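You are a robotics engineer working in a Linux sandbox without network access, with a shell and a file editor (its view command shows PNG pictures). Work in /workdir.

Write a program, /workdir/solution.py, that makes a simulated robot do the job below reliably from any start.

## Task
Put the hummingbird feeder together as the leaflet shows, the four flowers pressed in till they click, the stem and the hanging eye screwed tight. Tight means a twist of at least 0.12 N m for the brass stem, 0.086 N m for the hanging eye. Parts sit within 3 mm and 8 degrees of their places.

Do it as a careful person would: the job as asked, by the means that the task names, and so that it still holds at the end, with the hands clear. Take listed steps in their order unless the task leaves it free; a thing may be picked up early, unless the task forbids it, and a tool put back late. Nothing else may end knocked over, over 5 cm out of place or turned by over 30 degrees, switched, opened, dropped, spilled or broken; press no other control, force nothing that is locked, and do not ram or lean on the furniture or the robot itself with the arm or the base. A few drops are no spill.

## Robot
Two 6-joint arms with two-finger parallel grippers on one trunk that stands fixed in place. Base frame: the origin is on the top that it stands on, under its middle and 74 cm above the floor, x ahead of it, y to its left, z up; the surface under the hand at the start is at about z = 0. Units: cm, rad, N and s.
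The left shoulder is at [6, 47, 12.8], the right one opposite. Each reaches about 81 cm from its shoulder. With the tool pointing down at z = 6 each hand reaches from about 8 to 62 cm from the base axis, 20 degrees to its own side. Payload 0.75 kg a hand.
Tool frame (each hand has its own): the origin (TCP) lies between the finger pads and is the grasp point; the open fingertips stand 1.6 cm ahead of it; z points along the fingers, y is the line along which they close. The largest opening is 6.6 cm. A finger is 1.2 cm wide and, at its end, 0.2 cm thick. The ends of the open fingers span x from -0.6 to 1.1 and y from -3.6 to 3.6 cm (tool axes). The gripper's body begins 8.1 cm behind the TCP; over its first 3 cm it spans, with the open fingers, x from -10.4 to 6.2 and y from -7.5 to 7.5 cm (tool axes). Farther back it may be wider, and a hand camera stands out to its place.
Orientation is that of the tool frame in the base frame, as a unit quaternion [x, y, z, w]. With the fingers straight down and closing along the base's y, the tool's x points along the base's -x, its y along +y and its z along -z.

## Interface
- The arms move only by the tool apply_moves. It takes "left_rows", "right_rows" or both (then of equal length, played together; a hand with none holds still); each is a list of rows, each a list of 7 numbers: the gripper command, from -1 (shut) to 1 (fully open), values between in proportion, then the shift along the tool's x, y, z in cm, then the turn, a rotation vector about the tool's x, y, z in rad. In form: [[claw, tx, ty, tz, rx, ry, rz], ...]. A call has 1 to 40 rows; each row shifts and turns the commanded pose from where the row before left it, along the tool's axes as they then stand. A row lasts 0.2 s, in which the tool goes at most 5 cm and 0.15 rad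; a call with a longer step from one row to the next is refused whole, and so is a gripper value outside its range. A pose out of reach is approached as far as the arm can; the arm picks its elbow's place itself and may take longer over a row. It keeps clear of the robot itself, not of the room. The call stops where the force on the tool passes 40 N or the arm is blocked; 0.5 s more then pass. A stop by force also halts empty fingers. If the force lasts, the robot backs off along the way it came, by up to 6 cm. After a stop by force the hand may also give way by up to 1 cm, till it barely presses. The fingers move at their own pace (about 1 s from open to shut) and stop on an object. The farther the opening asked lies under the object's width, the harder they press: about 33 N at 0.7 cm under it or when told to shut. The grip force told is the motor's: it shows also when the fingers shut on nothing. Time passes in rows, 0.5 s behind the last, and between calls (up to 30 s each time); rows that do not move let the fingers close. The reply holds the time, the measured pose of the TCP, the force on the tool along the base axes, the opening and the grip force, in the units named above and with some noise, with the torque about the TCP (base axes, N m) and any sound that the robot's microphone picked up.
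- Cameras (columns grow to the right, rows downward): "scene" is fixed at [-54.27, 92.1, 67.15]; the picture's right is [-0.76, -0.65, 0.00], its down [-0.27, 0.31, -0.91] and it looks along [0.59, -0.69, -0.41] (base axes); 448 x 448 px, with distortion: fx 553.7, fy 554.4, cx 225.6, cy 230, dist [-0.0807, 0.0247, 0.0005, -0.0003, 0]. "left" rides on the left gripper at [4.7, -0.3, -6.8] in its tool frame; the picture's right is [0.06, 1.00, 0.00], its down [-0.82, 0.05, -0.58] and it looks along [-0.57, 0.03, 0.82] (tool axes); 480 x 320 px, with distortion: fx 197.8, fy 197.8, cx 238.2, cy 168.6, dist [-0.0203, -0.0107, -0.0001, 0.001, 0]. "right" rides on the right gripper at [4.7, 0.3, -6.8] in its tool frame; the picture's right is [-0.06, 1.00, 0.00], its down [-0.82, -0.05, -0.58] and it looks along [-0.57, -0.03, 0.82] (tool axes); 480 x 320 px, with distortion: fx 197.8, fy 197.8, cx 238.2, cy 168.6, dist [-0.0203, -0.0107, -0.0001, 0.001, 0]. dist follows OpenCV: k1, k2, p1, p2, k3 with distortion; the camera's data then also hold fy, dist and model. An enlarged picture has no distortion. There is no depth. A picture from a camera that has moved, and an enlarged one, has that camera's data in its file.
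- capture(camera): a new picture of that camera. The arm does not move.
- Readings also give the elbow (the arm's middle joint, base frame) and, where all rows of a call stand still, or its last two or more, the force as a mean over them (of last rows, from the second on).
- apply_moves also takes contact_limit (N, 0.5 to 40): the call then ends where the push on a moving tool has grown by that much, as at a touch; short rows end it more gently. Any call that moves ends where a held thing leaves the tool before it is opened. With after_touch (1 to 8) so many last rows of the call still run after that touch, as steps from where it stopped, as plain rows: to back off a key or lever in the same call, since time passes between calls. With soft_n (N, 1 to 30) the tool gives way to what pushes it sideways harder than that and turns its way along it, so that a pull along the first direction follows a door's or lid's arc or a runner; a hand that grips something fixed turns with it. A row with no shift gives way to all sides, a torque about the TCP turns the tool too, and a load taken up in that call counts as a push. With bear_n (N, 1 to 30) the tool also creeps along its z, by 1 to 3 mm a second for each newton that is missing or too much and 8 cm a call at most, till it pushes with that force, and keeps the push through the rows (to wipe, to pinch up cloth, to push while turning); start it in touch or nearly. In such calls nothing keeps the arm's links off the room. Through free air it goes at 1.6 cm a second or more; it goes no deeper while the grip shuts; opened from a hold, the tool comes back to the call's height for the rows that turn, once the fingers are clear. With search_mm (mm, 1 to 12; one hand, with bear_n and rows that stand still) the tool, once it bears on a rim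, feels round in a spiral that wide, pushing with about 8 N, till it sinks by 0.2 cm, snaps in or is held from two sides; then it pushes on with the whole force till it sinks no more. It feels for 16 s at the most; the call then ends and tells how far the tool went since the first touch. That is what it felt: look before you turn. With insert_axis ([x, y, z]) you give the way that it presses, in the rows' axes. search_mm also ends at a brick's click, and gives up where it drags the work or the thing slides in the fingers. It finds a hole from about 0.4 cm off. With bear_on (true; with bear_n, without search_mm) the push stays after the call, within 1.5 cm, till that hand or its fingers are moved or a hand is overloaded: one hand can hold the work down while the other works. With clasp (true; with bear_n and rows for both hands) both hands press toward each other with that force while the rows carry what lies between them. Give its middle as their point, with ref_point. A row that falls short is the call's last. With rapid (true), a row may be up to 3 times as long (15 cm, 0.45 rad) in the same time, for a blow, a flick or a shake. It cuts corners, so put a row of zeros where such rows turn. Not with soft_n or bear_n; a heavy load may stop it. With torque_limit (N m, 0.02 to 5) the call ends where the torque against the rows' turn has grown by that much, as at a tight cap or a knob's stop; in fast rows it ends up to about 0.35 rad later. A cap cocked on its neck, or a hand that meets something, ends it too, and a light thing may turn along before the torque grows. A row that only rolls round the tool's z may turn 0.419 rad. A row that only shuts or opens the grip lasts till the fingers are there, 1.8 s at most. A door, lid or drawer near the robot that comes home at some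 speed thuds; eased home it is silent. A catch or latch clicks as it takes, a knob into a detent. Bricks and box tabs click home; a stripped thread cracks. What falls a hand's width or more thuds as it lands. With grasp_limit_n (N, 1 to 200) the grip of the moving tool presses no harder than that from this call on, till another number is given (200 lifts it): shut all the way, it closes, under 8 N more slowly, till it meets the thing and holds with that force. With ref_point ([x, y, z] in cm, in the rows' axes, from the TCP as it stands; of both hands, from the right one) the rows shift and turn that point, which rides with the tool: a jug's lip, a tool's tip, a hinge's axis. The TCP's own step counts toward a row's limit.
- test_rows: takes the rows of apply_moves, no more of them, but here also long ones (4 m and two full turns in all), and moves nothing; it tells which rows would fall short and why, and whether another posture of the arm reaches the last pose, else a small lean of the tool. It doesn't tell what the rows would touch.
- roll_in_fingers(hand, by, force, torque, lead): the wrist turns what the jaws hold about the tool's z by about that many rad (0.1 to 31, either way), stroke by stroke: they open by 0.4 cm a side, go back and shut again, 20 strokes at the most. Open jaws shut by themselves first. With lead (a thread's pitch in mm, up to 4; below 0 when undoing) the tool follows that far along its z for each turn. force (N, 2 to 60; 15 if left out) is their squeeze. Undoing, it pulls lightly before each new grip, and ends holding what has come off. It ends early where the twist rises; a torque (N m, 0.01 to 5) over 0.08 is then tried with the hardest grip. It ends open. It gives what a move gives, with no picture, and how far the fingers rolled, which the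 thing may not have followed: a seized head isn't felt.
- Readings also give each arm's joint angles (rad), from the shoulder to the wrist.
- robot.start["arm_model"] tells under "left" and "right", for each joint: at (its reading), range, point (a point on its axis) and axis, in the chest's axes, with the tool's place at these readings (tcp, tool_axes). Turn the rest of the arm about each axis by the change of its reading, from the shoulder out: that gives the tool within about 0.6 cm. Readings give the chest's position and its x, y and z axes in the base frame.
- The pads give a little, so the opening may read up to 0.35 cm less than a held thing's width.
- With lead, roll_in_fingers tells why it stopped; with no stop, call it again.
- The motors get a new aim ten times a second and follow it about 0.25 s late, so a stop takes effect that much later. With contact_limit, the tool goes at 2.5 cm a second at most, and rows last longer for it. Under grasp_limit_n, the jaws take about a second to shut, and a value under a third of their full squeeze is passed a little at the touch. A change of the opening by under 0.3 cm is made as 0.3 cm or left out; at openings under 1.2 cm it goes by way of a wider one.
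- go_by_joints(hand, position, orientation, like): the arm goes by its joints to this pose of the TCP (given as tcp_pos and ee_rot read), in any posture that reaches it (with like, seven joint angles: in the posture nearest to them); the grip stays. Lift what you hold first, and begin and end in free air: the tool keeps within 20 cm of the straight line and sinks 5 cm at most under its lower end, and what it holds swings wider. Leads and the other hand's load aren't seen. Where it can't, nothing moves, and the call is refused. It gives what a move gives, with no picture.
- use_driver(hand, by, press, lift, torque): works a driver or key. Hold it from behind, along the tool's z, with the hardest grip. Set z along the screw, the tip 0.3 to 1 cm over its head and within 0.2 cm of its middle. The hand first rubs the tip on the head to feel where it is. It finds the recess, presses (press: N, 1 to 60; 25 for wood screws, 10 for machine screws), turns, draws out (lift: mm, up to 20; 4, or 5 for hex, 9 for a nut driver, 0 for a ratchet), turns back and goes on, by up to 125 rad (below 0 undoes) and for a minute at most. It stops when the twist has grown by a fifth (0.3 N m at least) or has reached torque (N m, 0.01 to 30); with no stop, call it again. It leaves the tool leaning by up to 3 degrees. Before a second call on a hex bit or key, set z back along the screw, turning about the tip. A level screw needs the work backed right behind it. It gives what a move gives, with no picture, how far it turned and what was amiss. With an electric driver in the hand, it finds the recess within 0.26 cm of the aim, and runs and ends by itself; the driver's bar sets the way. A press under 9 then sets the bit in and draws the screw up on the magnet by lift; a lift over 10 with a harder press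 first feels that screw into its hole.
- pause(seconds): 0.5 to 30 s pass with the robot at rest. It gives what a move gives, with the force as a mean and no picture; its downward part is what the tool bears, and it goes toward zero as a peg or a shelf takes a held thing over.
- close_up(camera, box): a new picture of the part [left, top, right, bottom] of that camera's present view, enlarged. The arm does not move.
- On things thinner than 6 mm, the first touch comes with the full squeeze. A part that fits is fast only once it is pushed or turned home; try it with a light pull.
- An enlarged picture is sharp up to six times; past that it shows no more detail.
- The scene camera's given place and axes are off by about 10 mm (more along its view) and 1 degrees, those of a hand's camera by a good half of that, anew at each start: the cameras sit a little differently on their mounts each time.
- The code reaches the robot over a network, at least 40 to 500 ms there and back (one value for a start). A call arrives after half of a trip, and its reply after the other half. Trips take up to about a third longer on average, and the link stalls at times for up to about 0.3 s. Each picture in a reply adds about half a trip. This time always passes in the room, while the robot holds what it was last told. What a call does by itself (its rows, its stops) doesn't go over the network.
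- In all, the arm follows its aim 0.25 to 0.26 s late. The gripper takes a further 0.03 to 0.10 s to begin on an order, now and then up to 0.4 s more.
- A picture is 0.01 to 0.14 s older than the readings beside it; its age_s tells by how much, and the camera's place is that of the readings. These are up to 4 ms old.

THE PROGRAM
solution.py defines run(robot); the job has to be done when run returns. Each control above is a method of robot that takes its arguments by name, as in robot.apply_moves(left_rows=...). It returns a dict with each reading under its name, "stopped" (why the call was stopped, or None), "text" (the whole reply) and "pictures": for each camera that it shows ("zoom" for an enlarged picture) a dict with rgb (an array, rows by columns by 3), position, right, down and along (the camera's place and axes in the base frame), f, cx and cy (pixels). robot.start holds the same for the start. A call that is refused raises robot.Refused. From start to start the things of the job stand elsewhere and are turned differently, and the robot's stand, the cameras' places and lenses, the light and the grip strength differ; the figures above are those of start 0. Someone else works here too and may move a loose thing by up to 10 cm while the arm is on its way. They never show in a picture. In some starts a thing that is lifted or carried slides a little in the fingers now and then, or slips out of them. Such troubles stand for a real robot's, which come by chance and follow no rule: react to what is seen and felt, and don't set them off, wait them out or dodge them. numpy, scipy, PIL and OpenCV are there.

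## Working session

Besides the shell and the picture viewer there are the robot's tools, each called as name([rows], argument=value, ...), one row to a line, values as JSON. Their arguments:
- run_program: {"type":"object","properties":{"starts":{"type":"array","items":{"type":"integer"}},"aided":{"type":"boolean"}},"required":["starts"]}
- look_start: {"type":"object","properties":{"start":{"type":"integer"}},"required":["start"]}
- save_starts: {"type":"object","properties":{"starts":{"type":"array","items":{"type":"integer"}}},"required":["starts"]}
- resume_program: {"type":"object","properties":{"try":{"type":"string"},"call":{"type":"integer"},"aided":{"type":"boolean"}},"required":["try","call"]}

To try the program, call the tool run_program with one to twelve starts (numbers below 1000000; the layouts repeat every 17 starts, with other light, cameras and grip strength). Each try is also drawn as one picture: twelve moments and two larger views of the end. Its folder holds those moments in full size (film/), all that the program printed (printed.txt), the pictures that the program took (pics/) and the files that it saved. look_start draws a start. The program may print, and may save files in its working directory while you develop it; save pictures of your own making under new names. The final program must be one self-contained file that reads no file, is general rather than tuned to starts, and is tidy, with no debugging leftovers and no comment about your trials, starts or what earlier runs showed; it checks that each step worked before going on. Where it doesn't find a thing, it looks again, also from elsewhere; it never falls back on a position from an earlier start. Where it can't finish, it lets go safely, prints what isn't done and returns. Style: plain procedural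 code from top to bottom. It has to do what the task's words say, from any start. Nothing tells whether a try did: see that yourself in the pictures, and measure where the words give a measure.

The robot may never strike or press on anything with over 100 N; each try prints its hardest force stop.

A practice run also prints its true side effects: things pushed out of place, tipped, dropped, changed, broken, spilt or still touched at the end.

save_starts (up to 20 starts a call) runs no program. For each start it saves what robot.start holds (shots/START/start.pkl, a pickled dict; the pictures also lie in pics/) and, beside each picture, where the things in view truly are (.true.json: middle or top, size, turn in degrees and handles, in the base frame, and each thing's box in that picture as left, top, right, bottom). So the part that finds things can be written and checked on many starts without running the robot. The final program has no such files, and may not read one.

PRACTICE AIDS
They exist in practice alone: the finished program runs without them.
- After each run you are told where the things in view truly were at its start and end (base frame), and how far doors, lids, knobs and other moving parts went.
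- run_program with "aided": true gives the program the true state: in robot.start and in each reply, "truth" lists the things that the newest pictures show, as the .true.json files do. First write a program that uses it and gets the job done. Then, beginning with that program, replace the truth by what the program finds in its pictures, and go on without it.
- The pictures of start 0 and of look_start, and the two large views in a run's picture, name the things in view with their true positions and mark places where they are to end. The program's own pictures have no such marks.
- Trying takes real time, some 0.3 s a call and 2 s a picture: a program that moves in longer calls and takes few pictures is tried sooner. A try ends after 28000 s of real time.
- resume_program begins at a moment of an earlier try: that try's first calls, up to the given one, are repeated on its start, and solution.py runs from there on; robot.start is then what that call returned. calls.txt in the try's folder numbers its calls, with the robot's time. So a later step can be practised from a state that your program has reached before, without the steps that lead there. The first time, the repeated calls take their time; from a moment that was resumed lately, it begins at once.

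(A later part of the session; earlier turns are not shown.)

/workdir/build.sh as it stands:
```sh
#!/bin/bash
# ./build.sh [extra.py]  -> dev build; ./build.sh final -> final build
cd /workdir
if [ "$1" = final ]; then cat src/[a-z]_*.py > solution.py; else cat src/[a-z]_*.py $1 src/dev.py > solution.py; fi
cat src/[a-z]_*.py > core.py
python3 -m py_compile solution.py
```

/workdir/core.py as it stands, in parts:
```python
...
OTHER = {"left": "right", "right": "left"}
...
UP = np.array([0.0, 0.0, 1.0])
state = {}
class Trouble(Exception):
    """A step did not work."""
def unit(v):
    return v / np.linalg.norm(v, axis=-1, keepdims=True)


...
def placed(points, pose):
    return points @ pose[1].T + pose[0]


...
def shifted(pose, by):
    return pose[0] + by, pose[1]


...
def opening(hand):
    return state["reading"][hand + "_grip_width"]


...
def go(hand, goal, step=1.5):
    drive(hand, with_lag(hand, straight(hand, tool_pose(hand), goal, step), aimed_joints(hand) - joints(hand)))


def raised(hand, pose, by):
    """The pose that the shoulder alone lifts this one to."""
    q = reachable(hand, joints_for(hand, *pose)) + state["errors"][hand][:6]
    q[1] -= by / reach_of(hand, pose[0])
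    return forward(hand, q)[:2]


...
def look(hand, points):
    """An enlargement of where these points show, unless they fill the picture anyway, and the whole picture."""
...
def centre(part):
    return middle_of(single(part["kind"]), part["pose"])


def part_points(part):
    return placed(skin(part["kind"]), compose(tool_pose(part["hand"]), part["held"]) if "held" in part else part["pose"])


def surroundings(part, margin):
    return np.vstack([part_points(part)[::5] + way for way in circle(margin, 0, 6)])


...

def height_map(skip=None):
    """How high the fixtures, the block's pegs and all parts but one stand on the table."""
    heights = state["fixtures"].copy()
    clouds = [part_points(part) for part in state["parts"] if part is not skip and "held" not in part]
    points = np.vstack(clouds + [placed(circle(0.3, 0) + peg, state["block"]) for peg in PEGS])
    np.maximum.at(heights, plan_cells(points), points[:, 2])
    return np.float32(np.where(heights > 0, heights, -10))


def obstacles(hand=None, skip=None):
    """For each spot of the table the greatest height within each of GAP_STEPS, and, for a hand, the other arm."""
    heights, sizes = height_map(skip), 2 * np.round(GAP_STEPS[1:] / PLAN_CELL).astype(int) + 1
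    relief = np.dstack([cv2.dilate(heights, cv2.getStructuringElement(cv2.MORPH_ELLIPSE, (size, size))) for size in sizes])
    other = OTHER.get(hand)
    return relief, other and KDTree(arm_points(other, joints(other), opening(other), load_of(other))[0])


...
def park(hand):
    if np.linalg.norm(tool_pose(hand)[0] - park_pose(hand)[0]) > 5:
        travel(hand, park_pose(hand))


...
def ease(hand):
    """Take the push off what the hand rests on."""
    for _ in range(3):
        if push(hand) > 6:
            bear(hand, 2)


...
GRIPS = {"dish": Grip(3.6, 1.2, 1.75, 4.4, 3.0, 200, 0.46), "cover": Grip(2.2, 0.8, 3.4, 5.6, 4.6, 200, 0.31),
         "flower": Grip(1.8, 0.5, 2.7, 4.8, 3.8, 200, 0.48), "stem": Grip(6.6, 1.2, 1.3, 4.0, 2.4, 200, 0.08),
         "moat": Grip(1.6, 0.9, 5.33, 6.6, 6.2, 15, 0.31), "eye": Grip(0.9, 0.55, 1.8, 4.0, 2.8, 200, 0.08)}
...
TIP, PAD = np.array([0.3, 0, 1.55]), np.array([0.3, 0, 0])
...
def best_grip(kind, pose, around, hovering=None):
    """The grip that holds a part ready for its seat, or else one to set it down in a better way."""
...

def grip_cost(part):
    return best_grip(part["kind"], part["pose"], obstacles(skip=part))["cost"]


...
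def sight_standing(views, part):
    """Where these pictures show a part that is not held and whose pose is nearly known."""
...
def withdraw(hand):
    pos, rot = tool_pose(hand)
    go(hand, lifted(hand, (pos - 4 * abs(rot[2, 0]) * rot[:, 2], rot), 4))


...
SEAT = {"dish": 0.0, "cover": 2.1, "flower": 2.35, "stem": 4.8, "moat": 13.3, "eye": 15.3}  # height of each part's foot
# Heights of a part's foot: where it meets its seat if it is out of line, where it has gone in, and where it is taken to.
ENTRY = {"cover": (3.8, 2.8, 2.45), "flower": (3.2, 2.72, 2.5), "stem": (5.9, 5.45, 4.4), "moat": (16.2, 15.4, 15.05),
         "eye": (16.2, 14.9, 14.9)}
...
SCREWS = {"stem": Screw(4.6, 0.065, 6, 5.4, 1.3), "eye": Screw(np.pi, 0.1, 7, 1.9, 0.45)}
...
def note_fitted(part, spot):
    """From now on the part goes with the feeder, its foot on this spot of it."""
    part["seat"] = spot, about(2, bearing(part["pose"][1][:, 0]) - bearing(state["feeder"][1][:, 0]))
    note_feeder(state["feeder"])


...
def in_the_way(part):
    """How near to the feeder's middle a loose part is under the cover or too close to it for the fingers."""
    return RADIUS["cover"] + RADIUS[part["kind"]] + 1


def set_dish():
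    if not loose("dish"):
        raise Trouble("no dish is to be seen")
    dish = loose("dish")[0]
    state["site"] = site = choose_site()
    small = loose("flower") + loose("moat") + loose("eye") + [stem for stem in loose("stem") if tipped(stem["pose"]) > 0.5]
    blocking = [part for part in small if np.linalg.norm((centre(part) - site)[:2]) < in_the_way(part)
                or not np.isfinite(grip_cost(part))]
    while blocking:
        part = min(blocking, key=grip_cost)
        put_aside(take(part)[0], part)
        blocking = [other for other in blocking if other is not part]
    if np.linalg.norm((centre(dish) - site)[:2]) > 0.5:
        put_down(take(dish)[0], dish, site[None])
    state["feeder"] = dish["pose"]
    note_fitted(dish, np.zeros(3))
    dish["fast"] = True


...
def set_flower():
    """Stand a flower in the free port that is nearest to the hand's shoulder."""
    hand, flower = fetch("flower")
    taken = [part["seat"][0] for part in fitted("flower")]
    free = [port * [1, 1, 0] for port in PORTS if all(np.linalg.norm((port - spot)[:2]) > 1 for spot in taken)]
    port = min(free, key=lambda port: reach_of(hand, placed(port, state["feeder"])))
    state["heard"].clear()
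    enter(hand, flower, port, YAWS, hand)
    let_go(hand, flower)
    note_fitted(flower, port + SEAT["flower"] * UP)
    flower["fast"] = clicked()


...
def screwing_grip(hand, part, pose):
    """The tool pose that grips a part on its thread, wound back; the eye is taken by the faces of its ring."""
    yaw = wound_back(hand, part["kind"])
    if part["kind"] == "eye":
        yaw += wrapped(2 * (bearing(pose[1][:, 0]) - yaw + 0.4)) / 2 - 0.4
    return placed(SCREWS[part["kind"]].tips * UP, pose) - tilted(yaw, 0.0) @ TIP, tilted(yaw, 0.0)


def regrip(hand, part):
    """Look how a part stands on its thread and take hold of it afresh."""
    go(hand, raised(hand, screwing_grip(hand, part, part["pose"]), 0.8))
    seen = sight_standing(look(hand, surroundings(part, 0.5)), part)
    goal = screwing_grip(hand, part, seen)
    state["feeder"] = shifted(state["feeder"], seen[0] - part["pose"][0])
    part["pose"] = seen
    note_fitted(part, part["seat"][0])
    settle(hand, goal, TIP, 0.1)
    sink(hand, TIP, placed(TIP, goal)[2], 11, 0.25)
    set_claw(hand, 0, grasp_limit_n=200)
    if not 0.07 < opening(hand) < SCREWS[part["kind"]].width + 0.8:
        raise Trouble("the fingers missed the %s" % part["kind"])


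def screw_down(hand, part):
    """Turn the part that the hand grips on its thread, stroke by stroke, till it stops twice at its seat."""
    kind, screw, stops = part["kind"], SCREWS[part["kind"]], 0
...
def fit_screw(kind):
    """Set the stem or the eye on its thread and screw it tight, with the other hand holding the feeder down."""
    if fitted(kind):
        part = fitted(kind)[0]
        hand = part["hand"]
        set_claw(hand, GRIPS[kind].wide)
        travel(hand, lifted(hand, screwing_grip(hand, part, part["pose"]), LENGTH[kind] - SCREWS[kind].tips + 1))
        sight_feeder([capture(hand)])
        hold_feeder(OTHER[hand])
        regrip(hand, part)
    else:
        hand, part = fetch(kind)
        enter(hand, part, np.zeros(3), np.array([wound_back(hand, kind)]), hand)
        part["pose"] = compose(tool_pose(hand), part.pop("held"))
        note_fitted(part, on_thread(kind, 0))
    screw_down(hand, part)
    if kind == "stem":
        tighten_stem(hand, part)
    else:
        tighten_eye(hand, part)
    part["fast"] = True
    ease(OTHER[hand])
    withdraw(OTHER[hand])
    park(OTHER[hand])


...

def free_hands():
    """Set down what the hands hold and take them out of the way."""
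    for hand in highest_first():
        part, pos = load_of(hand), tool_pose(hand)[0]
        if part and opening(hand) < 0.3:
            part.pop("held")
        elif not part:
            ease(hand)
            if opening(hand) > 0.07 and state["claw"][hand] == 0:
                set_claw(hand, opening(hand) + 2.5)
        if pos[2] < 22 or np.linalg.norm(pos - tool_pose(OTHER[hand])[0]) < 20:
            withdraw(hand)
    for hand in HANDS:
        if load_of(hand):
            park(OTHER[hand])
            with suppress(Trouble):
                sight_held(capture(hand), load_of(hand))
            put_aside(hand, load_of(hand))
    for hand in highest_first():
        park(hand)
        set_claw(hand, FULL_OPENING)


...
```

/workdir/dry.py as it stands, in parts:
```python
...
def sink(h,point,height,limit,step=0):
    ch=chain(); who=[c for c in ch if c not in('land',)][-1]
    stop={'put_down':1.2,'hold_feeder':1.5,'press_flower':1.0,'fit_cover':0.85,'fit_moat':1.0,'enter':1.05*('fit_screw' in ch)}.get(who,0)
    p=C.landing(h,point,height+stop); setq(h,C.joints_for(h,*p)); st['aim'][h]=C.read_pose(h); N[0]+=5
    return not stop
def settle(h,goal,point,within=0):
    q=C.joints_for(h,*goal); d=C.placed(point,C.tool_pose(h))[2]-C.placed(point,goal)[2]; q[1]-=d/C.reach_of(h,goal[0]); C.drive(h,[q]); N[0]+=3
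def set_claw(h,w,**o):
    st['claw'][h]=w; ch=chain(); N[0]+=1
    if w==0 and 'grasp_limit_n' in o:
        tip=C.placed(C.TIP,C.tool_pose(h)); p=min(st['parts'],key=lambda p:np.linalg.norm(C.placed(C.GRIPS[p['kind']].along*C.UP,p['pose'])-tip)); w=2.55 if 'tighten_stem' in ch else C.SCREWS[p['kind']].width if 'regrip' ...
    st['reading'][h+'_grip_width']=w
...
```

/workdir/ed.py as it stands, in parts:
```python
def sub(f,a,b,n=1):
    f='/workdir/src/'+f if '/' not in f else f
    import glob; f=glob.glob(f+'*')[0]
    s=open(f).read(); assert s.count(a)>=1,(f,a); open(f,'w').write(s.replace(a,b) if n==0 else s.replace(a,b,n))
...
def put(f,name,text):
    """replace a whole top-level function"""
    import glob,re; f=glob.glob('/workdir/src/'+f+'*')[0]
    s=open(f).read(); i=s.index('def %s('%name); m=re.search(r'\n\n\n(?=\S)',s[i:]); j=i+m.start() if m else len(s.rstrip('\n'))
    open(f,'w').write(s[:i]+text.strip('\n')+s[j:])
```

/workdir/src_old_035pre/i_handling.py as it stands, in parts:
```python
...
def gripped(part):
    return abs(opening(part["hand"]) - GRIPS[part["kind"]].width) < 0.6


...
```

```bash
cd /workdir; cat ed.py; cat > e55.py <<'E'
from ed import *
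sub('j','"flower": (3.2, 2.72, 2.5)','"flower": (3.2, 3.0, 2.86)')
sub('j','''    """Stand a flower in the free port that is nearest to the hand's shoulder."""''','''    """Stand a flower in the free port that is nearest to the hand's shoulder. It is let go with its peg
    half way in, as the cover may jump if a flower clicks while it is gripped."""''')
put('j','regrip','''def regrip(hand, part):
    """Look how a part stands on its thread and take hold of it afresh."""
    for _ in range(3):
        go(hand, raised(hand, screwing_grip(hand, part, part["pose"]), 0.8))
        seen = sight_standing(look(hand, surroundings(part, 0.5)), part)
        goal = screwing_grip(hand, part, seen)
        state["feeder"] = shifted(state["feeder"], seen[0] - part["pose"][0])
        part["pose"] = seen
        note_fitted(part, part["seat"][0])
        settle(hand, goal, TIP, 0.1)
        sink(hand, TIP, placed(TIP, goal)[2], 11, 0.25)
        set_claw(hand, 0, grasp_limit_n=200)
        if 0.07 < opening(hand) < SCREWS[part["kind"]].width + 0.8:
            return
        set_claw(hand, GRIPS[part["kind"]].wide)
    raise Trouble("the fingers miss the %s" % part["kind"])
''')
sub('j','''    ease(OTHER[hand])
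    withdraw(OTHER[hand])
    park(OTHER[hand])
''','''    free_hands()
''')
sub('h','''def height_map(skip=None):
    """How high the fixtures, the block's pegs and all parts but one stand on the table."""
    heights = state["fixtures"].copy()
    clouds = [part_points(part) for part in state["parts"] if part is not skip and "held" not in part]''','''def height_map(skip=None, planned=()):
    """How high the fixtures, the block's pegs, all parts but one and any planned parts stand on the table."""
    heights = state["fixtures"].copy()
    clouds = [part_points(part) for part in [*state["parts"], *planned] if part is not skip and "held" not in part]''')
sub('h','def obstacles(hand=None, skip=None):','def obstacles(hand=None, skip=None, planned=()):')
sub('h','heights, sizes = height_map(skip),','heights, sizes = height_map(skip, planned),')
put('i','grip_cost','''def grip_cost(part, planned=()):
    return best_grip(part["kind"], part["pose"], obstacles(skip=part, planned=planned))["cost"]
''')
sub('j','''def set_dish():''','''def must_move(part):
    """Whether a loose part lies where the feeder is to stand, or will have no room to be gripped when its turn comes."""
    away = (centre(part) - state["site"]) * [1, 1, 0]
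    planned = [{"kind": kind, "pose": (state["site"] + 0.7 * unit(away) + SEAT[kind] * UP, np.eye(3))}
               for kind in ("cover", "stem", "moat") if SEAT[kind] < SEAT[part["kind"]]]
    return np.linalg.norm(away) < in_the_way(part) or not np.isfinite(grip_cost(part, planned))


def set_dish():''')
sub('j','''    blocking = [part for part in small if np.linalg.norm((centre(part) - site)[:2]) < in_the_way(part)
                or not np.isfinite(grip_cost(part))]
''','''    blocking = list(filter(must_move, small))
''')
E
python3 e55.py; cat dry.py
```

```text
def sub(f,a,b,n=1):
    f='/workdir/src/'+f if '/' not in f else f
    import glob; f=glob.glob(f+'*')[0]
    s=open(f).read(); assert s.count(a)>=1,(f,a); open(f,'w').write(s.replace(a,b) if n==0 else s.replace(a,b,n))
def cut(f,start,end):
    import glob; f=glob.glob('/workdir/src/'+f+'*')[0]
    s=open(f).read(); i=s.index(start); j=s.index(end,i+1) if end else len(s); t=s[i:j]; open(f,'w').write(s[:i]+s[j:]); return t
def put(f,name,text):
    """replace a whole top-level function"""
    import glob,re; f=glob.glob('/workdir/src/'+f+'*')[0]
    s=open(f).read(); i=s.index('def %s('%name); m=re.search(r'\n\n\n(?=\S)',s[i:]); j=i+m.start() if m else len(s.rstrip('\n'))
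    open(f,'w').write(s[:i]+text.strip('\n')+s[j:])
"""dry run with perfect arms and perception: dry.py [layouts]"""
from off import *
import time, copy, traceback
S=pickle.load(open('stock.pkl','rb')); st=C.state; W={}; N=[0,0]; V='-v' in sys.argv
def chain(): return [f.name for f in traceback.extract_stack()[:-2] if f.filename.endswith('core.py')]
def setq(h,q):
    flip=-C.SIDE[h]; st['reading'][h+'_joint angles']=np.insert(q*[flip,1,1,flip,1,flip],2,0); st['reading'][h+'_tcp_pos']=C.forward(h,q)[0]
def play(h,aims,rest=1,**o):
    N[0]+=1; N[1]+=len(aims)+rest; ch=chain()
    if not aims: return
    q=C.joints_for(h,np.array([a[0] for a in aims]),np.array([a[1] for a in aims]))
    if 'roll' in ch: q[:]=C.joints(h); q[:,5]+=np.cumsum([(a[1].T@C.turn_between(a[1],b[1]))[2] for a,b in zip([st['aim'][h]]+aims,aims)])
    key='>'.join(c for c in ch[1:] if c not in('drive','follow','fetch','fit_flower'))
    over=np.maximum(C.JOINT_LOW-q,q-C.JOINT_HIGH)
    if not over.max()<0.02: W['LIM%d '%np.nanargmax(over.max(0))+key]=over.max()
    if 'fly' not in ch or 'parts' in st:
        tip=C.placed(C.TIP,aims[-1]); tip0=C.placed(C.TIP,C.tool_pose(h)); load=C.load_of(h)
        near=[p for p in st['parts'] if 'held' not in p and p['kind']!='cover' and min(np.linalg.norm(C.part_points(p)-t,axis=1).min() for t in(tip,tip0))<1.6]
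        trav='travel' in ch
        allp=st['parts']; st['parts']=[p for p in allp if not any(p is x for x in near) and not(p['kind'] in('stem','moat') and 'seat' in p and('tighten_stem' in ch and not trav))]
        pts,need=C.arm_points(h,q,C.opening(h),load if trav else None); g=np.minimum(C.gaps(C.obstacles(h),pts),pts[...,2]); st['parts']=allp
        m=(g-np.where(need>0.5,0.4,0.1)).min()
        if m<0 and not(ch[-3:-1]==['hold_feeder','land'] or 'sink' in key and g.min()>-.2):
            i=np.unravel_index((g-np.where(need>0.5,0.4,0.1)).argmin(),g.shape); W['GAP '+key]='%.1f at %s pt%d/%d'%(g[i],pts[i].round(0),i[1],len(need))
        if abs(C.forward(h,q)[2][:,1]).max()>52.5: W['ELB '+key]=abs(C.forward(h,q)[2][:,1]).max()
    setq(h,q[-1]); st['aim'][h]=C.read_pose(h)
def sink(h,point,height,limit,step=0):
    ch=chain(); who=[c for c in ch if c not in('land',)][-1]
    stop={'put_down':1.2,'hold_feeder':1.5,'press_flower':1.0,'fit_cover':0.85,'fit_moat':1.0,'enter':1.05*('fit_screw' in ch)}.get(who,0)
    p=C.landing(h,point,height+stop); setq(h,C.joints_for(h,*p)); st['aim'][h]=C.read_pose(h); N[0]+=5
    return not stop
def settle(h,goal,point,within=0):
    q=C.joints_for(h,*goal); d=C.placed(point,C.tool_pose(h))[2]-C.placed(point,goal)[2]; q[1]-=d/C.reach_of(h,goal[0]); C.drive(h,[q]); N[0]+=3
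def set_claw(h,w,**o):
    st['claw'][h]=w; ch=chain(); N[0]+=1
    if w==0 and 'grasp_limit_n' in o:
        tip=C.placed(C.TIP,C.tool_pose(h)); p=min(st['parts'],key=lambda p:np.linalg.norm(C.placed(C.GRIPS[p['kind']].along*C.UP,p['pose'])-tip)); w=2.55 if 'tighten_stem' in ch else C.SCREWS[p['kind']].width if 'regrip' in ch else C.GRIPS[p['kind']].width
    st['reading'][h+'_grip_width']=w
roll0=C.roll
def roll(h,a,point,step=0.4,**o):
    if 'torque_limit' in o:
        p=[p for p in C.fitted() if p['kind'] in C.SCREWS and not p.get('fast')][0]; left=(C.SCREWS[p['kind']].turns-0.2-p.get('turns',0))*2*np.pi
        if left<a: roll0(h,max(left,0.3),point,step); return 'torque'
    return roll0(h,a,point,step,**o)
def pic(*a): N[0]+=2; return [None]
def held(v,p,*a): return C.compose(C.tool_pose(p['hand']),p['held'])
def let_go0(h,p,f=C.let_go):
    f(h,p)
C.__dict__.update(play=play,sink=sink,settle=settle,set_claw=set_claw,roll=roll,capture=pic,look=pic,identify=pic,with_lag=lambda h,r,l:r,push=lambda h:0,press=lambda *a:0,
  bear=lambda *a:st['heard'].append('snap'),sight_standing=lambda v,p:p['pose'],sight_held=held,sight_across=held,sight_feeder=lambda v,w=0:st['feeder'],look_around=C.survey,calibrate=lambda v:0,in_line=lambda p,h:True,twist=lambda h:0.3 if 'tighten_eye' in chain() else 0.4*(N[0]%11>8))
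swing0=C.swing_round
def swing(h,p,y):
    LOG.append('sw%.1f'%(y[0]-C.bearing(st['site']-st['shoulder'][h]))); swing0(h,p,y); return True
C.swing_round=swing
take0=C.take; LOG=[]
def take(p):
    t=np.degrees(C.tipped(p['pose'])); r=take0(p); LOG.append('%s%s%s%s'%(r[0][0].upper(),p['kind'][0],'%.0f'%t if t>10 else '','' if r[1] else '!')); return r
C.take=take
for s in [int(a) for a in sys.argv[1:] if a.isdigit()] or range(17):
    D=pickle.load(open(path(s),'rb')); start={k:copy.deepcopy(v) for k,v in D['start'].items()}; t0=time.time(); W.clear(); LOG.clear(); N[:]=0,0
    for h in C.HANDS: start[h+'_moment']=[0,0,0.25]
    def stock(v):
        st.update(copy.deepcopy({k:v for k,v in S[s].items() if k not in('errors','shoulder')}))
        if 'mod' in globals(): mod()
    C.take_stock=stock; C.state.clear(); f=Fake(start); f.Refused=KeyboardInterrupt
    sv=C.survey; C.survey=lambda:[(setq(h,C.joints_for(h,*C.park_pose(h))),st['aim'].update({h:C.read_pose(h)})) for h in C.HANDS]
    C.MOST_SETBACKS=3
    print('--',s,end=' '); C.run(f); C.survey=sv
    print('   site',st['site'][:2],'calls',N,'%.0fs'%(time.time()-t0),' '.join(LOG))
    for k,v in W.items(): print('     ',k,v)
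    sys.stdout.flush()
```

```bash
cd /workdir; python3 - <<'E'
from ed import *
sub('j','half way in, as the cover may jump if a flower clicks while it is gripped.','half way in, so that it cannot click while it is gripped.')
E
./build.sh; (python3 dry.py 0 1 2 3 4 5 6 7 8 > d1.txt 2>&1 &) ; python3 dry.py 9 10 11 12 13 14 15 16 > d2.txt 2>&1; sleep 45; cat d1.txt d2.txt | cut -c1-170
```

```text
-- 0 The feeder is put together.
   site [18.5  2. ] calls [1071, 3019] 47s Rf Lm179! Ld Lc Rf Rf Rf Rf179! Rf53 Rs sw-0.1 Lm84! Lm Re89! Re
-- 1 The feeder is put together.
   site [20.  0.] calls [922, 2517] 28s Rd Lc Rf Rf Rf Rf Rs sw-0.2 Rm Re100! Re
-- 2 The feeder is put together.
   site [20. -0.] calls [1002, 2809] 43s Ld Lc Rf Rf Rf Rf180! Rf53 Rs sw-0.2 Rm Re101! Re104! Re
-- 3 The feeder is put together.
   site [20.  0.] calls [922, 2374] 33s Ld Lc Rf Rf Rf Rf Rs sw-0.2 Rm Re98! Re
-- 4 The feeder is put together.
   site [20. -0.] calls [966, 2497] 33s Lf Ld Lc Lf Rf Rf Lf Rs sw-0.2 Rm Re85! Re
-- 5 The feeder is put together.
   site [20.  0.] calls [925, 2435] 32s Ld Lc Rf Rf Rf Rf Rs sw-0.2 Lm Re101! Re
-- 6 The feeder is put together.
   site [20.   0.5] calls [926, 2426] 31s Ld Lc Rf Rf Rf Lf Rs sw-0.2 Rm Re97! Re
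-- 7 The feeder is put together.
   site [20.  1.] calls [1005, 2819] 33s Lm179! Ld Lc Rf Lf Rf Rf55 Rs sw-0.2 Lm84! Lm Re100! Re
-- 8 The feeder is put together.
   site [22.03  2.58] calls [855, 2275] 23s Lc Rf Rf Lf Rf Rs sw0.0 Lm Re
-- 9 The feeder is put together.
   site [18.  0.] calls [968, 2621] 32s Lf Ld Lc Rf Lf Rf Lf Rs sw-0.2 Rm Re96! Re
-- 10 The feeder is put together.
   site [20. -0.] calls [966, 2677] 33s Rf Re107! Ld Lc Rf Rf Rf Rf Rs sw-0.2 Lm Re
-- 11 The feeder is put together.
   site [19.  1.] calls [957, 2666] 32s Ld Lc Rf Rf Rf Rf179! Rf53 Rs sw-0.2 Lm Re100! Re
-- 12 The feeder is put together.
   site [20.  1.] calls [1002, 2598] 38s Lf Lf Ld Lc Lf Rf Lf Lf Rs sw-0.2 Rm Re86! Re
-- 13 The feeder is put together.
   site [20. -0.] calls [957, 2509] 27s Rd Lc Rf Rf Rf Rf Rs sw-0.2 Rm Re103! Re104! Re
-- 14 The feeder is put together.
   site [17.5  3. ] calls [985, 2866] 36s Lf81! Re88! Ld Lc Rf Rf Rf Lf Rs sw-0.1 Rm Re
-- 15 The feeder is put together.
   site [21.5  0.5] calls [958, 2677] 32s Le99! Ld Lc Rf Rf Rf Rf Rs sw-0.2 Rm Le104! Le
-- 16 The feeder is put together.
   site [18.  -0.5] calls [1035, 2921] 40s Ld Lc Rf Rf Rf Lf Rs sw-0.2 Rm179! Rm84! Rm Re109! Re104! Re
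```

```bash
cd /workdir; ./build.sh; cp solution.py sol_055.py; cp -r src src_old_055
```

```text
(no output)
```

run_program(starts=[29,30,31,32,33,34,35,36,41,42,43,44], aided=true)

```text
start 29: the program ran to its end; ended at 2023 s after 1313 calls; force stops 0; side effects: none; picture: runs/055_start29/film.png
truly, at the start (base frame, cm): nectar dish middle [39.2, 6.8, 3.0], turned -109.0 degrees; feeder cover middle [27.3, 30.4, 1.4], turned -157.0 degrees; ant moat middle [42.1, -25.8, 1.0], turned 107.0 degrees; feeder flower middle [38.6, -11.4, 1.1], turned 92.0 degrees; feeder flower middle [23.3, 14.5, 1.1], turned 86.0 degrees; feeder flower middle [26.6, 1.7, 1.1], turned -38.0 degrees; feeder flower middle [18.6, 3.7, 1.1], turned 42.0 degrees; brass stem middle [27.4, -13.2, 7.3], turned 96.0 degrees; hanging eye middle [13.6, -14.9, 0.7], turned -54.0 degrees; small drying block middle [25.0, -17.4, 1.3], turned -84.0 degrees; feeder leaflet middle [60.9, 6.1, 13.3], turned -90.0 degrees
truly, at the end (base frame, cm): nectar dish middle [18.7, -0.4, 3.0], turned -46.0 degrees; feeder cover middle [18.7, -0.4, 3.4], turned -170.0 degrees; ant moat middle [18.7, -0.3, 14.3], turned -103.0 degrees; feeder flower middle [19.5, -5.0, 3.4], turned 142.0 degrees; feeder flower middle [14.0, -1.3, 3.4], turned -167.0 degrees; feeder flower middle [23.3, 0.4, 3.4], turned 159.0 degrees; feeder flower middle [17.8, 4.2, 3.4], turned 29.0 degrees; brass stem middle [18.7, -0.4, 10.5], turned -158.0 degrees; hanging eye middle [18.7, -0.4, 17.5], turned -76.0 degrees; small drying block middle [25.0, -17.4, 1.3], turned -84.0 degrees
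1313 The feeder is put together.
1313 calls 1313 real 3172 cpu 82 clock 2022.6

start 30: the program ran to its end; ended at 1396 s after 601 calls; force stops 0; side effects: none; picture: runs/055_start30/film.png
truly, at the start (base frame, cm): nectar dish middle [31.1, -3.4, 3.0], turned -98.0 degrees; feeder cover middle [16.9, 19.9, 1.4], turned -4.0 degrees; ant moat middle [3.1, -23.6, 1.0], turned 74.0 degrees; feeder flower middle [43.4, -20.9, 1.1], turned -13.0 degrees; feeder flower middle [37.9, -17.0, 1.1], turned -67.0 degrees; feeder flower middle [18.4, -15.2, 1.1], turned 68.0 degrees; feeder flower middle [31.7, -15.6, 1.1], turned -121.0 degrees; brass stem middle [29.3, -26.5, 7.3], turned 90.0 degrees; hanging eye middle [34.7, -41.2, 0.7], turned -50.0 degrees; small drying block middle [26.5, -30.5, 1.3], turned -90.0 degrees
truly, at the end (base frame, cm): nectar dish middle [18.8, -0.3, 3.0], turned 173.0 degrees; feeder cover middle [18.8, -0.4, 3.5], turned 28.0 degrees; ant moat middle [3.1, -23.6, 1.0], turned 74.0 degrees; feeder flower middle [14.7, -2.6, 3.4], turned -148.0 degrees; feeder flower middle [36.9, -26.8, 1.1], turned 56.0 degrees; feeder flower middle [18.4, -15.2, 1.1], turned 68.0 degrees; feeder flower middle [21.1, -4.5, 3.4], turned -30.0 degrees; brass stem middle [29.3, -26.5, 7.3], turned 90.0 degrees; hanging eye middle [34.7, -41.2, 0.7], turned -50.0 degrees; small drying block middle [26.5, -30.5, 1.3], turned -90.0 degrees
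207 Setback: the flower is not where it was
334 Setback: the flower is not where it was
398 Setback: the flower is not where it was
464 Setback: the flower is not where it was
529 Setback: the flower is not where it was
594 Setback: the flower is not where it was
601 Not done: flower, stem, moat, eye
601 calls 601 real 1344 cpu 241 clock 1395.9

start 31: the program ran to its end; ended at 2198 s after 1382 calls; force stops 0; side effects: none; picture: runs/055_start31/film.png
truly, at the start (base frame, cm): nectar dish middle [27.0, 7.7, 3.0], turned -91.0 degrees; feeder cover middle [26.9, 34.7, 1.4], turned 40.0 degrees; ant moat middle [40.7, -12.8, 1.0], turned 109.0 degrees; feeder flower middle [5.5, -17.0, 1.1], turned -92.0 degrees; feeder flower middle [2.5, -23.5, 1.1], turned 142.0 degrees; feeder flower middle [22.0, -2.4, 1.3], turned -162.0 degrees; feeder flower middle [34.5, -23.5, 1.1], turned -4.0 degrees; brass stem middle [25.1, -11.3, 7.3], turned 88.0 degrees; hanging eye middle [27.3, -4.2, 1.1], turned 53.0 degrees; feeder leaflet middle [57.8, -2.7, 13.3], turned -88.0 degrees; small drying block middle [22.2, -15.2, 1.3], turned -92.0 degrees
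truly, at the end (base frame, cm): nectar dish middle [20.0, 1.9, 3.0], turned 45.0 degrees; feeder cover middle [20.0, 1.9, 3.4], turned -79.0 degrees; ant moat middle [20.0, 1.9, 14.3], turned 115.0 degrees; feeder flower middle [15.4, 1.1, 3.4], turned -3.0 degrees; feeder flower middle [20.8, -2.7, 3.4], turned -180.0 degrees; feeder flower middle [19.1, 6.6, 3.4], turned 102.0 degrees; feeder flower middle [24.6, 2.8, 3.4], turned 85.0 degrees; brass stem middle [20.0, 1.9, 10.5], turned 176.0 degrees; hanging eye middle [20.0, 1.9, 17.5], turned -58.0 degrees; small drying block middle [22.2, -16.2, 1.3], turned -91.0 degrees
191 Setback: the cover is not where it was
1382 The feeder is put together.
1382 calls 1382 real 3148 cpu 122 clock 2197.7

start 32: the program ran to its end; ended at 2284 s after 1525 calls; force stops 1, the hardest at 40 N; side effects: none; picture: runs/055_start32/film.png
truly, at the start (base frame, cm): nectar dish middle [32.2, 6.5, 3.0], turned -84.0 degrees; feeder cover middle [24.5, 30.3, 1.4], turned 146.0 degrees; ant moat middle [45.0, -20.4, 1.0], turned 124.0 degrees; feeder flower middle [7.1, -18.1, 1.1], turned -81.0 degrees; feeder flower middle [33.0, -5.9, 1.1], turned 166.0 degrees; feeder flower middle [45.1, -1.3, 1.1], turned -83.0 degrees; feeder flower middle [10.5, -5.1, 1.1], turned -167.0 degrees; brass stem middle [29.3, -16.5, 7.3], turned 90.0 degrees; hanging eye middle [18.9, 6.6, 0.7], turned 105.0 degrees; small drying block middle [26.5, -20.5, 1.3], turned -90.0 degrees; feeder leaflet middle [61.2, -4.6, 13.3], turned -87.0 degrees
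truly, at the end (base frame, cm): nectar dish middle [23.9, 0.3, 3.0], turned -33.0 degrees; feeder cover middle [23.8, 0.2, 3.4], turned 170.0 degrees; ant moat middle [23.9, 0.2, 14.3], turned -151.0 degrees; feeder flower middle [23.0, -4.4, 3.4], turned -73.0 degrees; feeder flower middle [19.2, 1.1, 3.4], turned 141.0 degrees; feeder flower middle [28.4, -0.6, 3.4], turned -113.0 degrees; feeder flower middle [24.6, 4.8, 3.4], turned 89.0 degrees; brass stem middle [23.9, 0.3, 10.5], turned -175.0 degrees; hanging eye middle [23.9, 0.3, 17.5], turned -43.0 degrees; small drying block middle [26.5, -20.4, 1.3], turned -90.0 degrees
1006 Setback: the left arm was stopped: stopped in row 2 (right hand): the force on the tool passed its limit at 40 N (the readings are from after the stop); the commanded pos
1525 The feeder is put together.
1525 calls 1525 real 3414 cpu 105 clock 2283.7

start 33: the program ran to its end; ended at 1818 s after 1289 calls; force stops 0; side effects: none; picture: runs/055_start33/film.png
truly, at the start (base frame, cm): nectar dish middle [15.6, -2.3, 3.0], turned -94.0 degrees; feeder cover middle [4.1, 24.2, 1.4], turned -131.0 degrees; ant moat middle [22.2, -17.4, 1.0], turned 43.0 degrees; feeder flower middle [26.9, 7.9, 1.1], turned 102.0 degrees; feeder flower middle [25.0, -33.5, 1.1], turned 69.0 degrees; feeder flower middle [-6.7, -25.4, 1.1], turned -41.0 degrees; feeder flower middle [25.6, -38.9, 1.1], turned -37.0 degrees; brass stem middle [13.8, -19.4, 7.3], turned 92.0 degrees; hanging eye middle [-0.7, -22.5, 0.7], turned -25.0 degrees; feeder leaflet middle [44.2, -13.3, 13.3], turned -85.0 degrees; small drying block middle [11.1, -23.5, 1.3], turned -88.0 degrees
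truly, at the end (base frame, cm): nectar dish middle [14.6, -2.1, 3.0], turned 166.0 degrees; feeder cover middle [14.6, -2.0, 3.4], turned -104.0 degrees; ant moat middle [14.6, -2.1, 14.3], turned -110.0 degrees; feeder flower middle [19.1, -3.2, 3.4], turned -113.0 degrees; feeder flower middle [13.4, -6.6, 3.4], turned 62.0 degrees; feeder flower middle [10.0, -0.9, 3.4], turned 179.0 degrees; feeder flower middle [15.8, 2.5, 3.4], turned 178.0 degrees; brass stem middle [14.6, -2.1, 10.5], turned 166.0 degrees; hanging eye middle [14.6, -2.1, 17.5], turned -75.0 degrees; feeder leaflet middle [44.2, -13.3, 13.3], turned -85.0 degrees; small drying block middle [11.2, -23.4, 1.3], turned -88.0 degrees
68 While lifting: the dish is not to be seen in the fingers
104 While lifting: the dish is not to be seen in the fingers
1289 The feeder is put together.
1289 calls 1289 real 2718 cpu 83 clock 1817.7

start 34: the program ran to its end; ended at 2470 s after 1566 calls; force stops 0; side effects: none; picture: runs/055_start34/film.png
truly, at the start (base frame, cm): nectar dish middle [32.3, 7.9, 3.0], turned 132.0 degrees; feeder cover middle [31.5, 34.2, 1.4], turned -57.0 degrees; ant moat middle [14.0, 7.8, 1.0], turned -138.0 degrees; feeder flower middle [30.0, -29.6, 1.1], turned 135.0 degrees; feeder flower middle [13.5, -4.1, 1.1], turned -121.0 degrees; feeder flower middle [35.8, -8.6, 1.1], turned 147.0 degrees; feeder flower middle [38.1, -19.8, 1.1], turned -6.0 degrees; brass stem middle [29.3, -11.5, 7.3], turned 90.0 degrees; hanging eye middle [18.0, -27.6, 0.7], turned -154.0 degrees; small drying block middle [26.5, -15.5, 1.3], turned -90.0 degrees; feeder leaflet middle [62.8, 7.6, 13.3], turned -89.0 degrees
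truly, at the end (base frame, cm): nectar dish middle [14.7, 2.5, 3.0], turned 129.0 degrees; feeder cover middle [14.7, 2.4, 3.5], turned -118.0 degrees; ant moat middle [14.7, 2.4, 14.3], turned 101.0 degrees; feeder flower middle [18.8, 0.2, 3.4], turned 90.0 degrees; feeder flower middle [16.8, 6.6, 3.4], turned -32.0 degrees; feeder flower middle [10.5, 4.6, 3.4], turned 102.0 degrees; feeder flower middle [12.5, -1.7, 3.4], turned 6.0 degrees; brass stem middle [14.7, 2.5, 10.5], turned 57.0 degrees; hanging eye middle [14.7, 2.5, 17.5], turned 161.0 degrees; small drying block middle [26.5, -15.4, 1.3], turned -90.0 degrees
57 Setback: the flower is not where it was
391 Setback: the flower is not where it was
1566 The feeder is put together.
1566 calls 1566 real 3506 cpu 171 clock 2469.8

start 35: the program ran to its end; ended at 1955 s after 1205 calls; force stops 0; side effects: none; picture: runs/055_start35/film.png
truly, at the start (base frame, cm): nectar dish middle [22.9, -6.8, 3.0], turned 40.0 degrees; feeder cover middle [23.4, 26.4, 1.4], turned 143.0 degrees; ant moat middle [39.9, -22.1, 1.0], turned -90.0 degrees; feeder flower middle [41.9, -15.5, 1.1], turned -153.0 degrees; feeder flower middle [11.5, -21.8, 1.1], turned 176.0 degrees; feeder flower middle [39.6, -38.4, 1.1], turned -109.0 degrees; feeder flower middle [49.8, -28.4, 1.1], turned -20.0 degrees; brass stem middle [29.4, -30.5, 7.3], turned 97.0 degrees; hanging eye middle [39.8, -9.4, 0.7], turned -58.0 degrees; small drying block middle [27.1, -34.9, 1.3], turned -83.0 degrees; feeder leaflet middle [57.9, -0.8, 13.3], turned -85.0 degrees
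truly, at the end (base frame, cm): nectar dish middle [18.8, 0.1, 3.0], turned -60.0 degrees; feeder cover middle [18.8, 0.0, 3.4], turned 163.0 degrees; ant moat middle [18.9, 0.2, 14.3], turned 13.0 degrees; feeder flower middle [23.3, -1.3, 3.4], turned -162.0 degrees; feeder flower middle [14.3, 1.4, 3.4], turned 93.0 degrees; feeder flower middle [17.5, -4.5, 3.4], turned -47.0 degrees; feeder flower middle [20.2, 4.5, 3.4], turned 4.0 degrees; brass stem middle [18.8, 0.1, 10.5], turned -138.0 degrees; hanging eye middle [18.8, 0.1, 17.5], turned -77.0 degrees; small drying block middle [27.2, -34.8, 1.3], turned -83.0 degrees
1205 The feeder is put together.
1205 calls 1205 real 3250 cpu 96 clock 1954.9

start 36: the program ran to its end; ended at 1856 s after 1315 calls; force stops 0; side effects: none; picture: runs/055_start36/film.png
truly, at the start (base frame, cm): nectar dish middle [27.5, 2.5, 3.0], turned -81.0 degrees; feeder cover middle [27.5, 26.9, 1.4], turned 140.0 degrees; ant moat middle [44.0, -4.3, 1.0], turned 80.0 degrees; feeder flower middle [48.7, -17.4, 1.1], turned -152.0 degrees; feeder flower middle [25.2, -41.4, 1.1], turned 120.0 degrees; feeder flower middle [30.6, -10.0, 1.1], turned -125.0 degrees; brass stem middle [29.8, -21.4, 7.3], turned 93.0 degrees; hanging eye middle [34.4, -31.0, 0.7], turned -144.0 degrees; small drying block middle [27.2, -25.6, 1.3], turned -87.0 degrees; feeder leaflet middle [62.4, -5.7, 13.3], turned -90.0 degrees
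truly, at the end (base frame, cm): nectar dish middle [19.7, -1.7, 3.0], turned -2.0 degrees; feeder cover middle [19.7, -1.7, 3.4], turned 175.0 degrees; ant moat middle [19.6, -1.7, 14.3], turned 176.0 degrees; feeder flower middle [19.3, -6.4, 3.4], turned 147.0 degrees; feeder flower middle [24.4, -2.1, 3.4], turned -146.0 degrees; feeder flower middle [15.0, -1.3, 3.4], turned 92.0 degrees; feeder flower middle [20.1, 3.0, 3.4], turned 38.0 degrees; brass stem middle [19.7, -1.7, 10.5], turned -141.0 degrees; hanging eye middle [19.7, -1.7, 17.5], turned -16.0 degrees; small drying block middle [27.2, -25.5, 1.3], turned -87.0 degrees
1315 The feeder is put together.
1315 calls 1315 real 2863 cpu 103 clock 1856.0

start 41: the program ran to its end; ended at 1922 s after 1188 calls; force stops 0; side effects: none; picture: runs/055_start41/film.png
truly, at the start (base frame, cm): nectar dish middle [29.7, 6.0, 3.0], turned -85.0 degrees; feeder cover middle [22.2, 27.9, 1.4], turned 68.0 degrees; ant moat middle [16.9, 10.3, 1.0], turned 93.0 degrees; feeder flower middle [38.9, -20.3, 1.1], turned 134.0 degrees; feeder flower middle [20.9, -30.4, 0.9], turned 145.0 degrees; feeder flower middle [42.0, 15.7, 1.1], turned -138.0 degrees; feeder flower middle [37.9, -27.2, 1.1], turned 32.0 degrees; brass stem middle [22.9, -14.4, 7.3], turned 87.0 degrees; hanging eye middle [38.3, -16.3, 0.7], turned -1.0 degrees; feeder leaflet middle [62.3, 15.2, 13.3], turned -90.0 degrees; small drying block middle [19.9, -18.3, 1.3], turned -93.0 degrees
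truly, at the end (base frame, cm): nectar dish middle [19.1, 0.9, 3.0], turned -43.0 degrees; feeder cover middle [19.1, 0.8, 3.5], turned 65.0 degrees; ant moat middle [19.2, 0.9, 14.3], turned -63.0 degrees; feeder flower middle [14.9, 2.8, 3.4], turned 23.0 degrees; feeder flower middle [23.4, -1.2, 3.4], turned -153.0 degrees; feeder flower middle [21.1, 5.0, 3.4], turned 161.0 degrees; feeder flower middle [17.1, -3.5, 3.4], turned 28.0 degrees; brass stem middle [19.1, 0.9, 10.5], turned -173.0 degrees; hanging eye middle [19.1, 0.9, 17.5], turned -83.0 degrees; small drying block middle [19.9, -18.2, 1.3], turned -93.0 degrees; feeder leaflet middle [62.3, 15.2, 13.3], turned -90.0 degrees
1188 The feeder is put together.
1188 calls 1188 real 3013 cpu 90 clock 1922.2

start 42: the program ran to its end; ended at 1732 s after 1224 calls; force stops 0; side effects: none; picture: runs/055_start42/film.png
truly, at the start (base frame, cm): nectar dish middle [22.5, 2.5, 3.0], turned 28.0 degrees; feeder cover middle [26.5, 31.3, 1.4], turned 6.0 degrees; ant moat middle [42.7, 10.6, 1.0], turned -81.0 degrees; feeder flower middle [37.7, -15.6, 1.1], turned -121.0 degrees; feeder flower middle [39.1, -9.7, 1.1], turned 122.0 degrees; feeder flower middle [36.9, 4.2, 1.1], turned -101.0 degrees; feeder flower middle [17.1, -33.9, 1.1], turned 50.0 degrees; brass stem middle [29.3, -16.5, 7.3], turned 90.0 degrees; hanging eye middle [16.4, -23.5, 0.7], turned 126.0 degrees; feeder leaflet middle [61.5, 12.7, 13.3], turned -90.0 degrees; small drying block middle [26.5, -20.5, 1.3], turned -90.0 degrees
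truly, at the end (base frame, cm): nectar dish middle [22.2, 2.0, 3.0], turned 16.0 degrees; feeder cover middle [22.2, 1.9, 3.4], turned 10.0 degrees; ant moat middle [22.3, 2.0, 14.3], turned 144.0 degrees; feeder flower middle [26.8, 2.8, 3.4], turned 33.0 degrees; feeder flower middle [23.0, -2.7, 3.4], turned 178.0 degrees; feeder flower middle [17.6, 1.1, 3.4], turned -28.0 degrees; brass stem middle [22.2, 2.0, 10.5], turned -161.0 degrees; hanging eye middle [22.2, 2.0, 17.5], turned -70.0 degrees; small drying block middle [26.5, -20.5, 1.3], turned -90.0 degrees; feeder leaflet middle [61.5, 12.7, 13.3], turned -90.0 degrees
1224 The feeder is put together.
1224 calls 1224 real 2721 cpu 80 clock 1732.2

start 43: the program ran to its end; ended at 1947 s after 1274 calls; force stops 0; side effects: none; picture: runs/055_start43/film.png
truly, at the start (base frame, cm): nectar dish middle [31.7, 15.4, 3.0], turned -10.0 degrees; feeder cover middle [36.7, 40.1, 1.4], turned 27.0 degrees; ant moat middle [46.0, -3.7, 1.0], turned 138.0 degrees; feeder flower middle [44.1, 5.1, 1.1], turned -169.0 degrees; feeder flower middle [24.7, -25.9, 1.1], turned -126.0 degrees; feeder flower middle [21.5, 0.6, 1.1], turned -36.0 degrees; feeder flower middle [7.0, -25.6, 1.1], turned -179.0 degrees; brass stem middle [36.6, -5.5, 7.3], turned 94.0 degrees; hanging eye middle [18.7, -19.2, 0.7], turned 73.0 degrees; small drying block middle [34.1, -9.7, 1.3], turned -86.0 degrees; feeder leaflet middle [62.1, 5.3, 13.3], turned -91.0 degrees
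truly, at the end (base frame, cm): feeder cover middle [17.6, -1.5, 3.4], turned -90.0 degrees; ant moat middle [17.7, -1.4, 14.3], turned 86.0 degrees; feeder flower middle [22.3, -1.5, 3.4], turned 90.0 degrees; feeder flower middle [17.6, -6.2, 3.4], turned -58.0 degrees; feeder flower middle [17.7, 3.2, 3.4], turned -46.0 degrees; feeder flower middle [12.9, -1.4, 3.4], turned 97.0 degrees; brass stem middle [17.7, -1.4, 10.5], turned -154.0 degrees; hanging eye middle [17.7, -1.4, 17.5], turned 161.0 degrees; small drying block middle [34.1, -9.6, 1.3], turned -86.0 degrees
733 Setback: the moat is not where it was
1274 The feeder is put together.
1274 calls 1274 real 2828 cpu 85 clock 1946.8

start 44: the program ran to its end; ended at 1987 s after 1199 calls; force stops 0; side effects: none; picture: runs/055_start44/film.png
truly, at the start (base frame, cm): nectar dish middle [28.5, 10.6, 3.0], turned 154.0 degrees; feeder cover middle [31.3, 41.4, 1.4], turned -100.0 degrees; ant moat middle [43.1, 6.4, 1.0], turned 172.0 degrees; feeder flower middle [26.2, -4.5, 1.1], turned -30.0 degrees; feeder flower middle [13.8, -19.8, 1.1], turned -19.0 degrees; feeder flower middle [44.3, -10.6, 1.1], turned -151.0 degrees; feeder flower middle [35.3, -3.6, 1.1], turned -101.0 degrees; brass stem middle [31.1, -15.7, 7.3], turned 95.0 degrees; hanging eye middle [15.2, -0.8, 0.7], turned 180.0 degrees; small drying block middle [28.7, -20.0, 1.3], turned -85.0 degrees; feeder leaflet middle [60.4, 3.8, 13.3], turned -96.0 degrees
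truly, at the end (base frame, cm): nectar dish middle [19.0, -1.3, 3.0], turned -137.0 degrees; feeder cover middle [19.0, -1.3, 3.4], turned -101.0 degrees; ant moat middle [19.0, -1.3, 14.3], turned 137.0 degrees; feeder flower middle [23.6, -2.2, 3.4], turned 158.0 degrees; feeder flower middle [18.1, -5.9, 3.4], turned -10.0 degrees; feeder flower middle [19.9, 3.3, 3.4], turned -52.0 degrees; feeder flower middle [14.3, -0.4, 3.4], turned 173.0 degrees; brass stem middle [19.0, -1.3, 10.5], turned -150.0 degrees; hanging eye middle [19.0, -1.3, 17.5], turned 106.0 degrees; small drying block middle [28.8, -19.9, 1.3], turned -85.0 degrees
1199 The feeder is put together.
1199 calls 1199 real 3045 cpu 84 clock 1986.4
```

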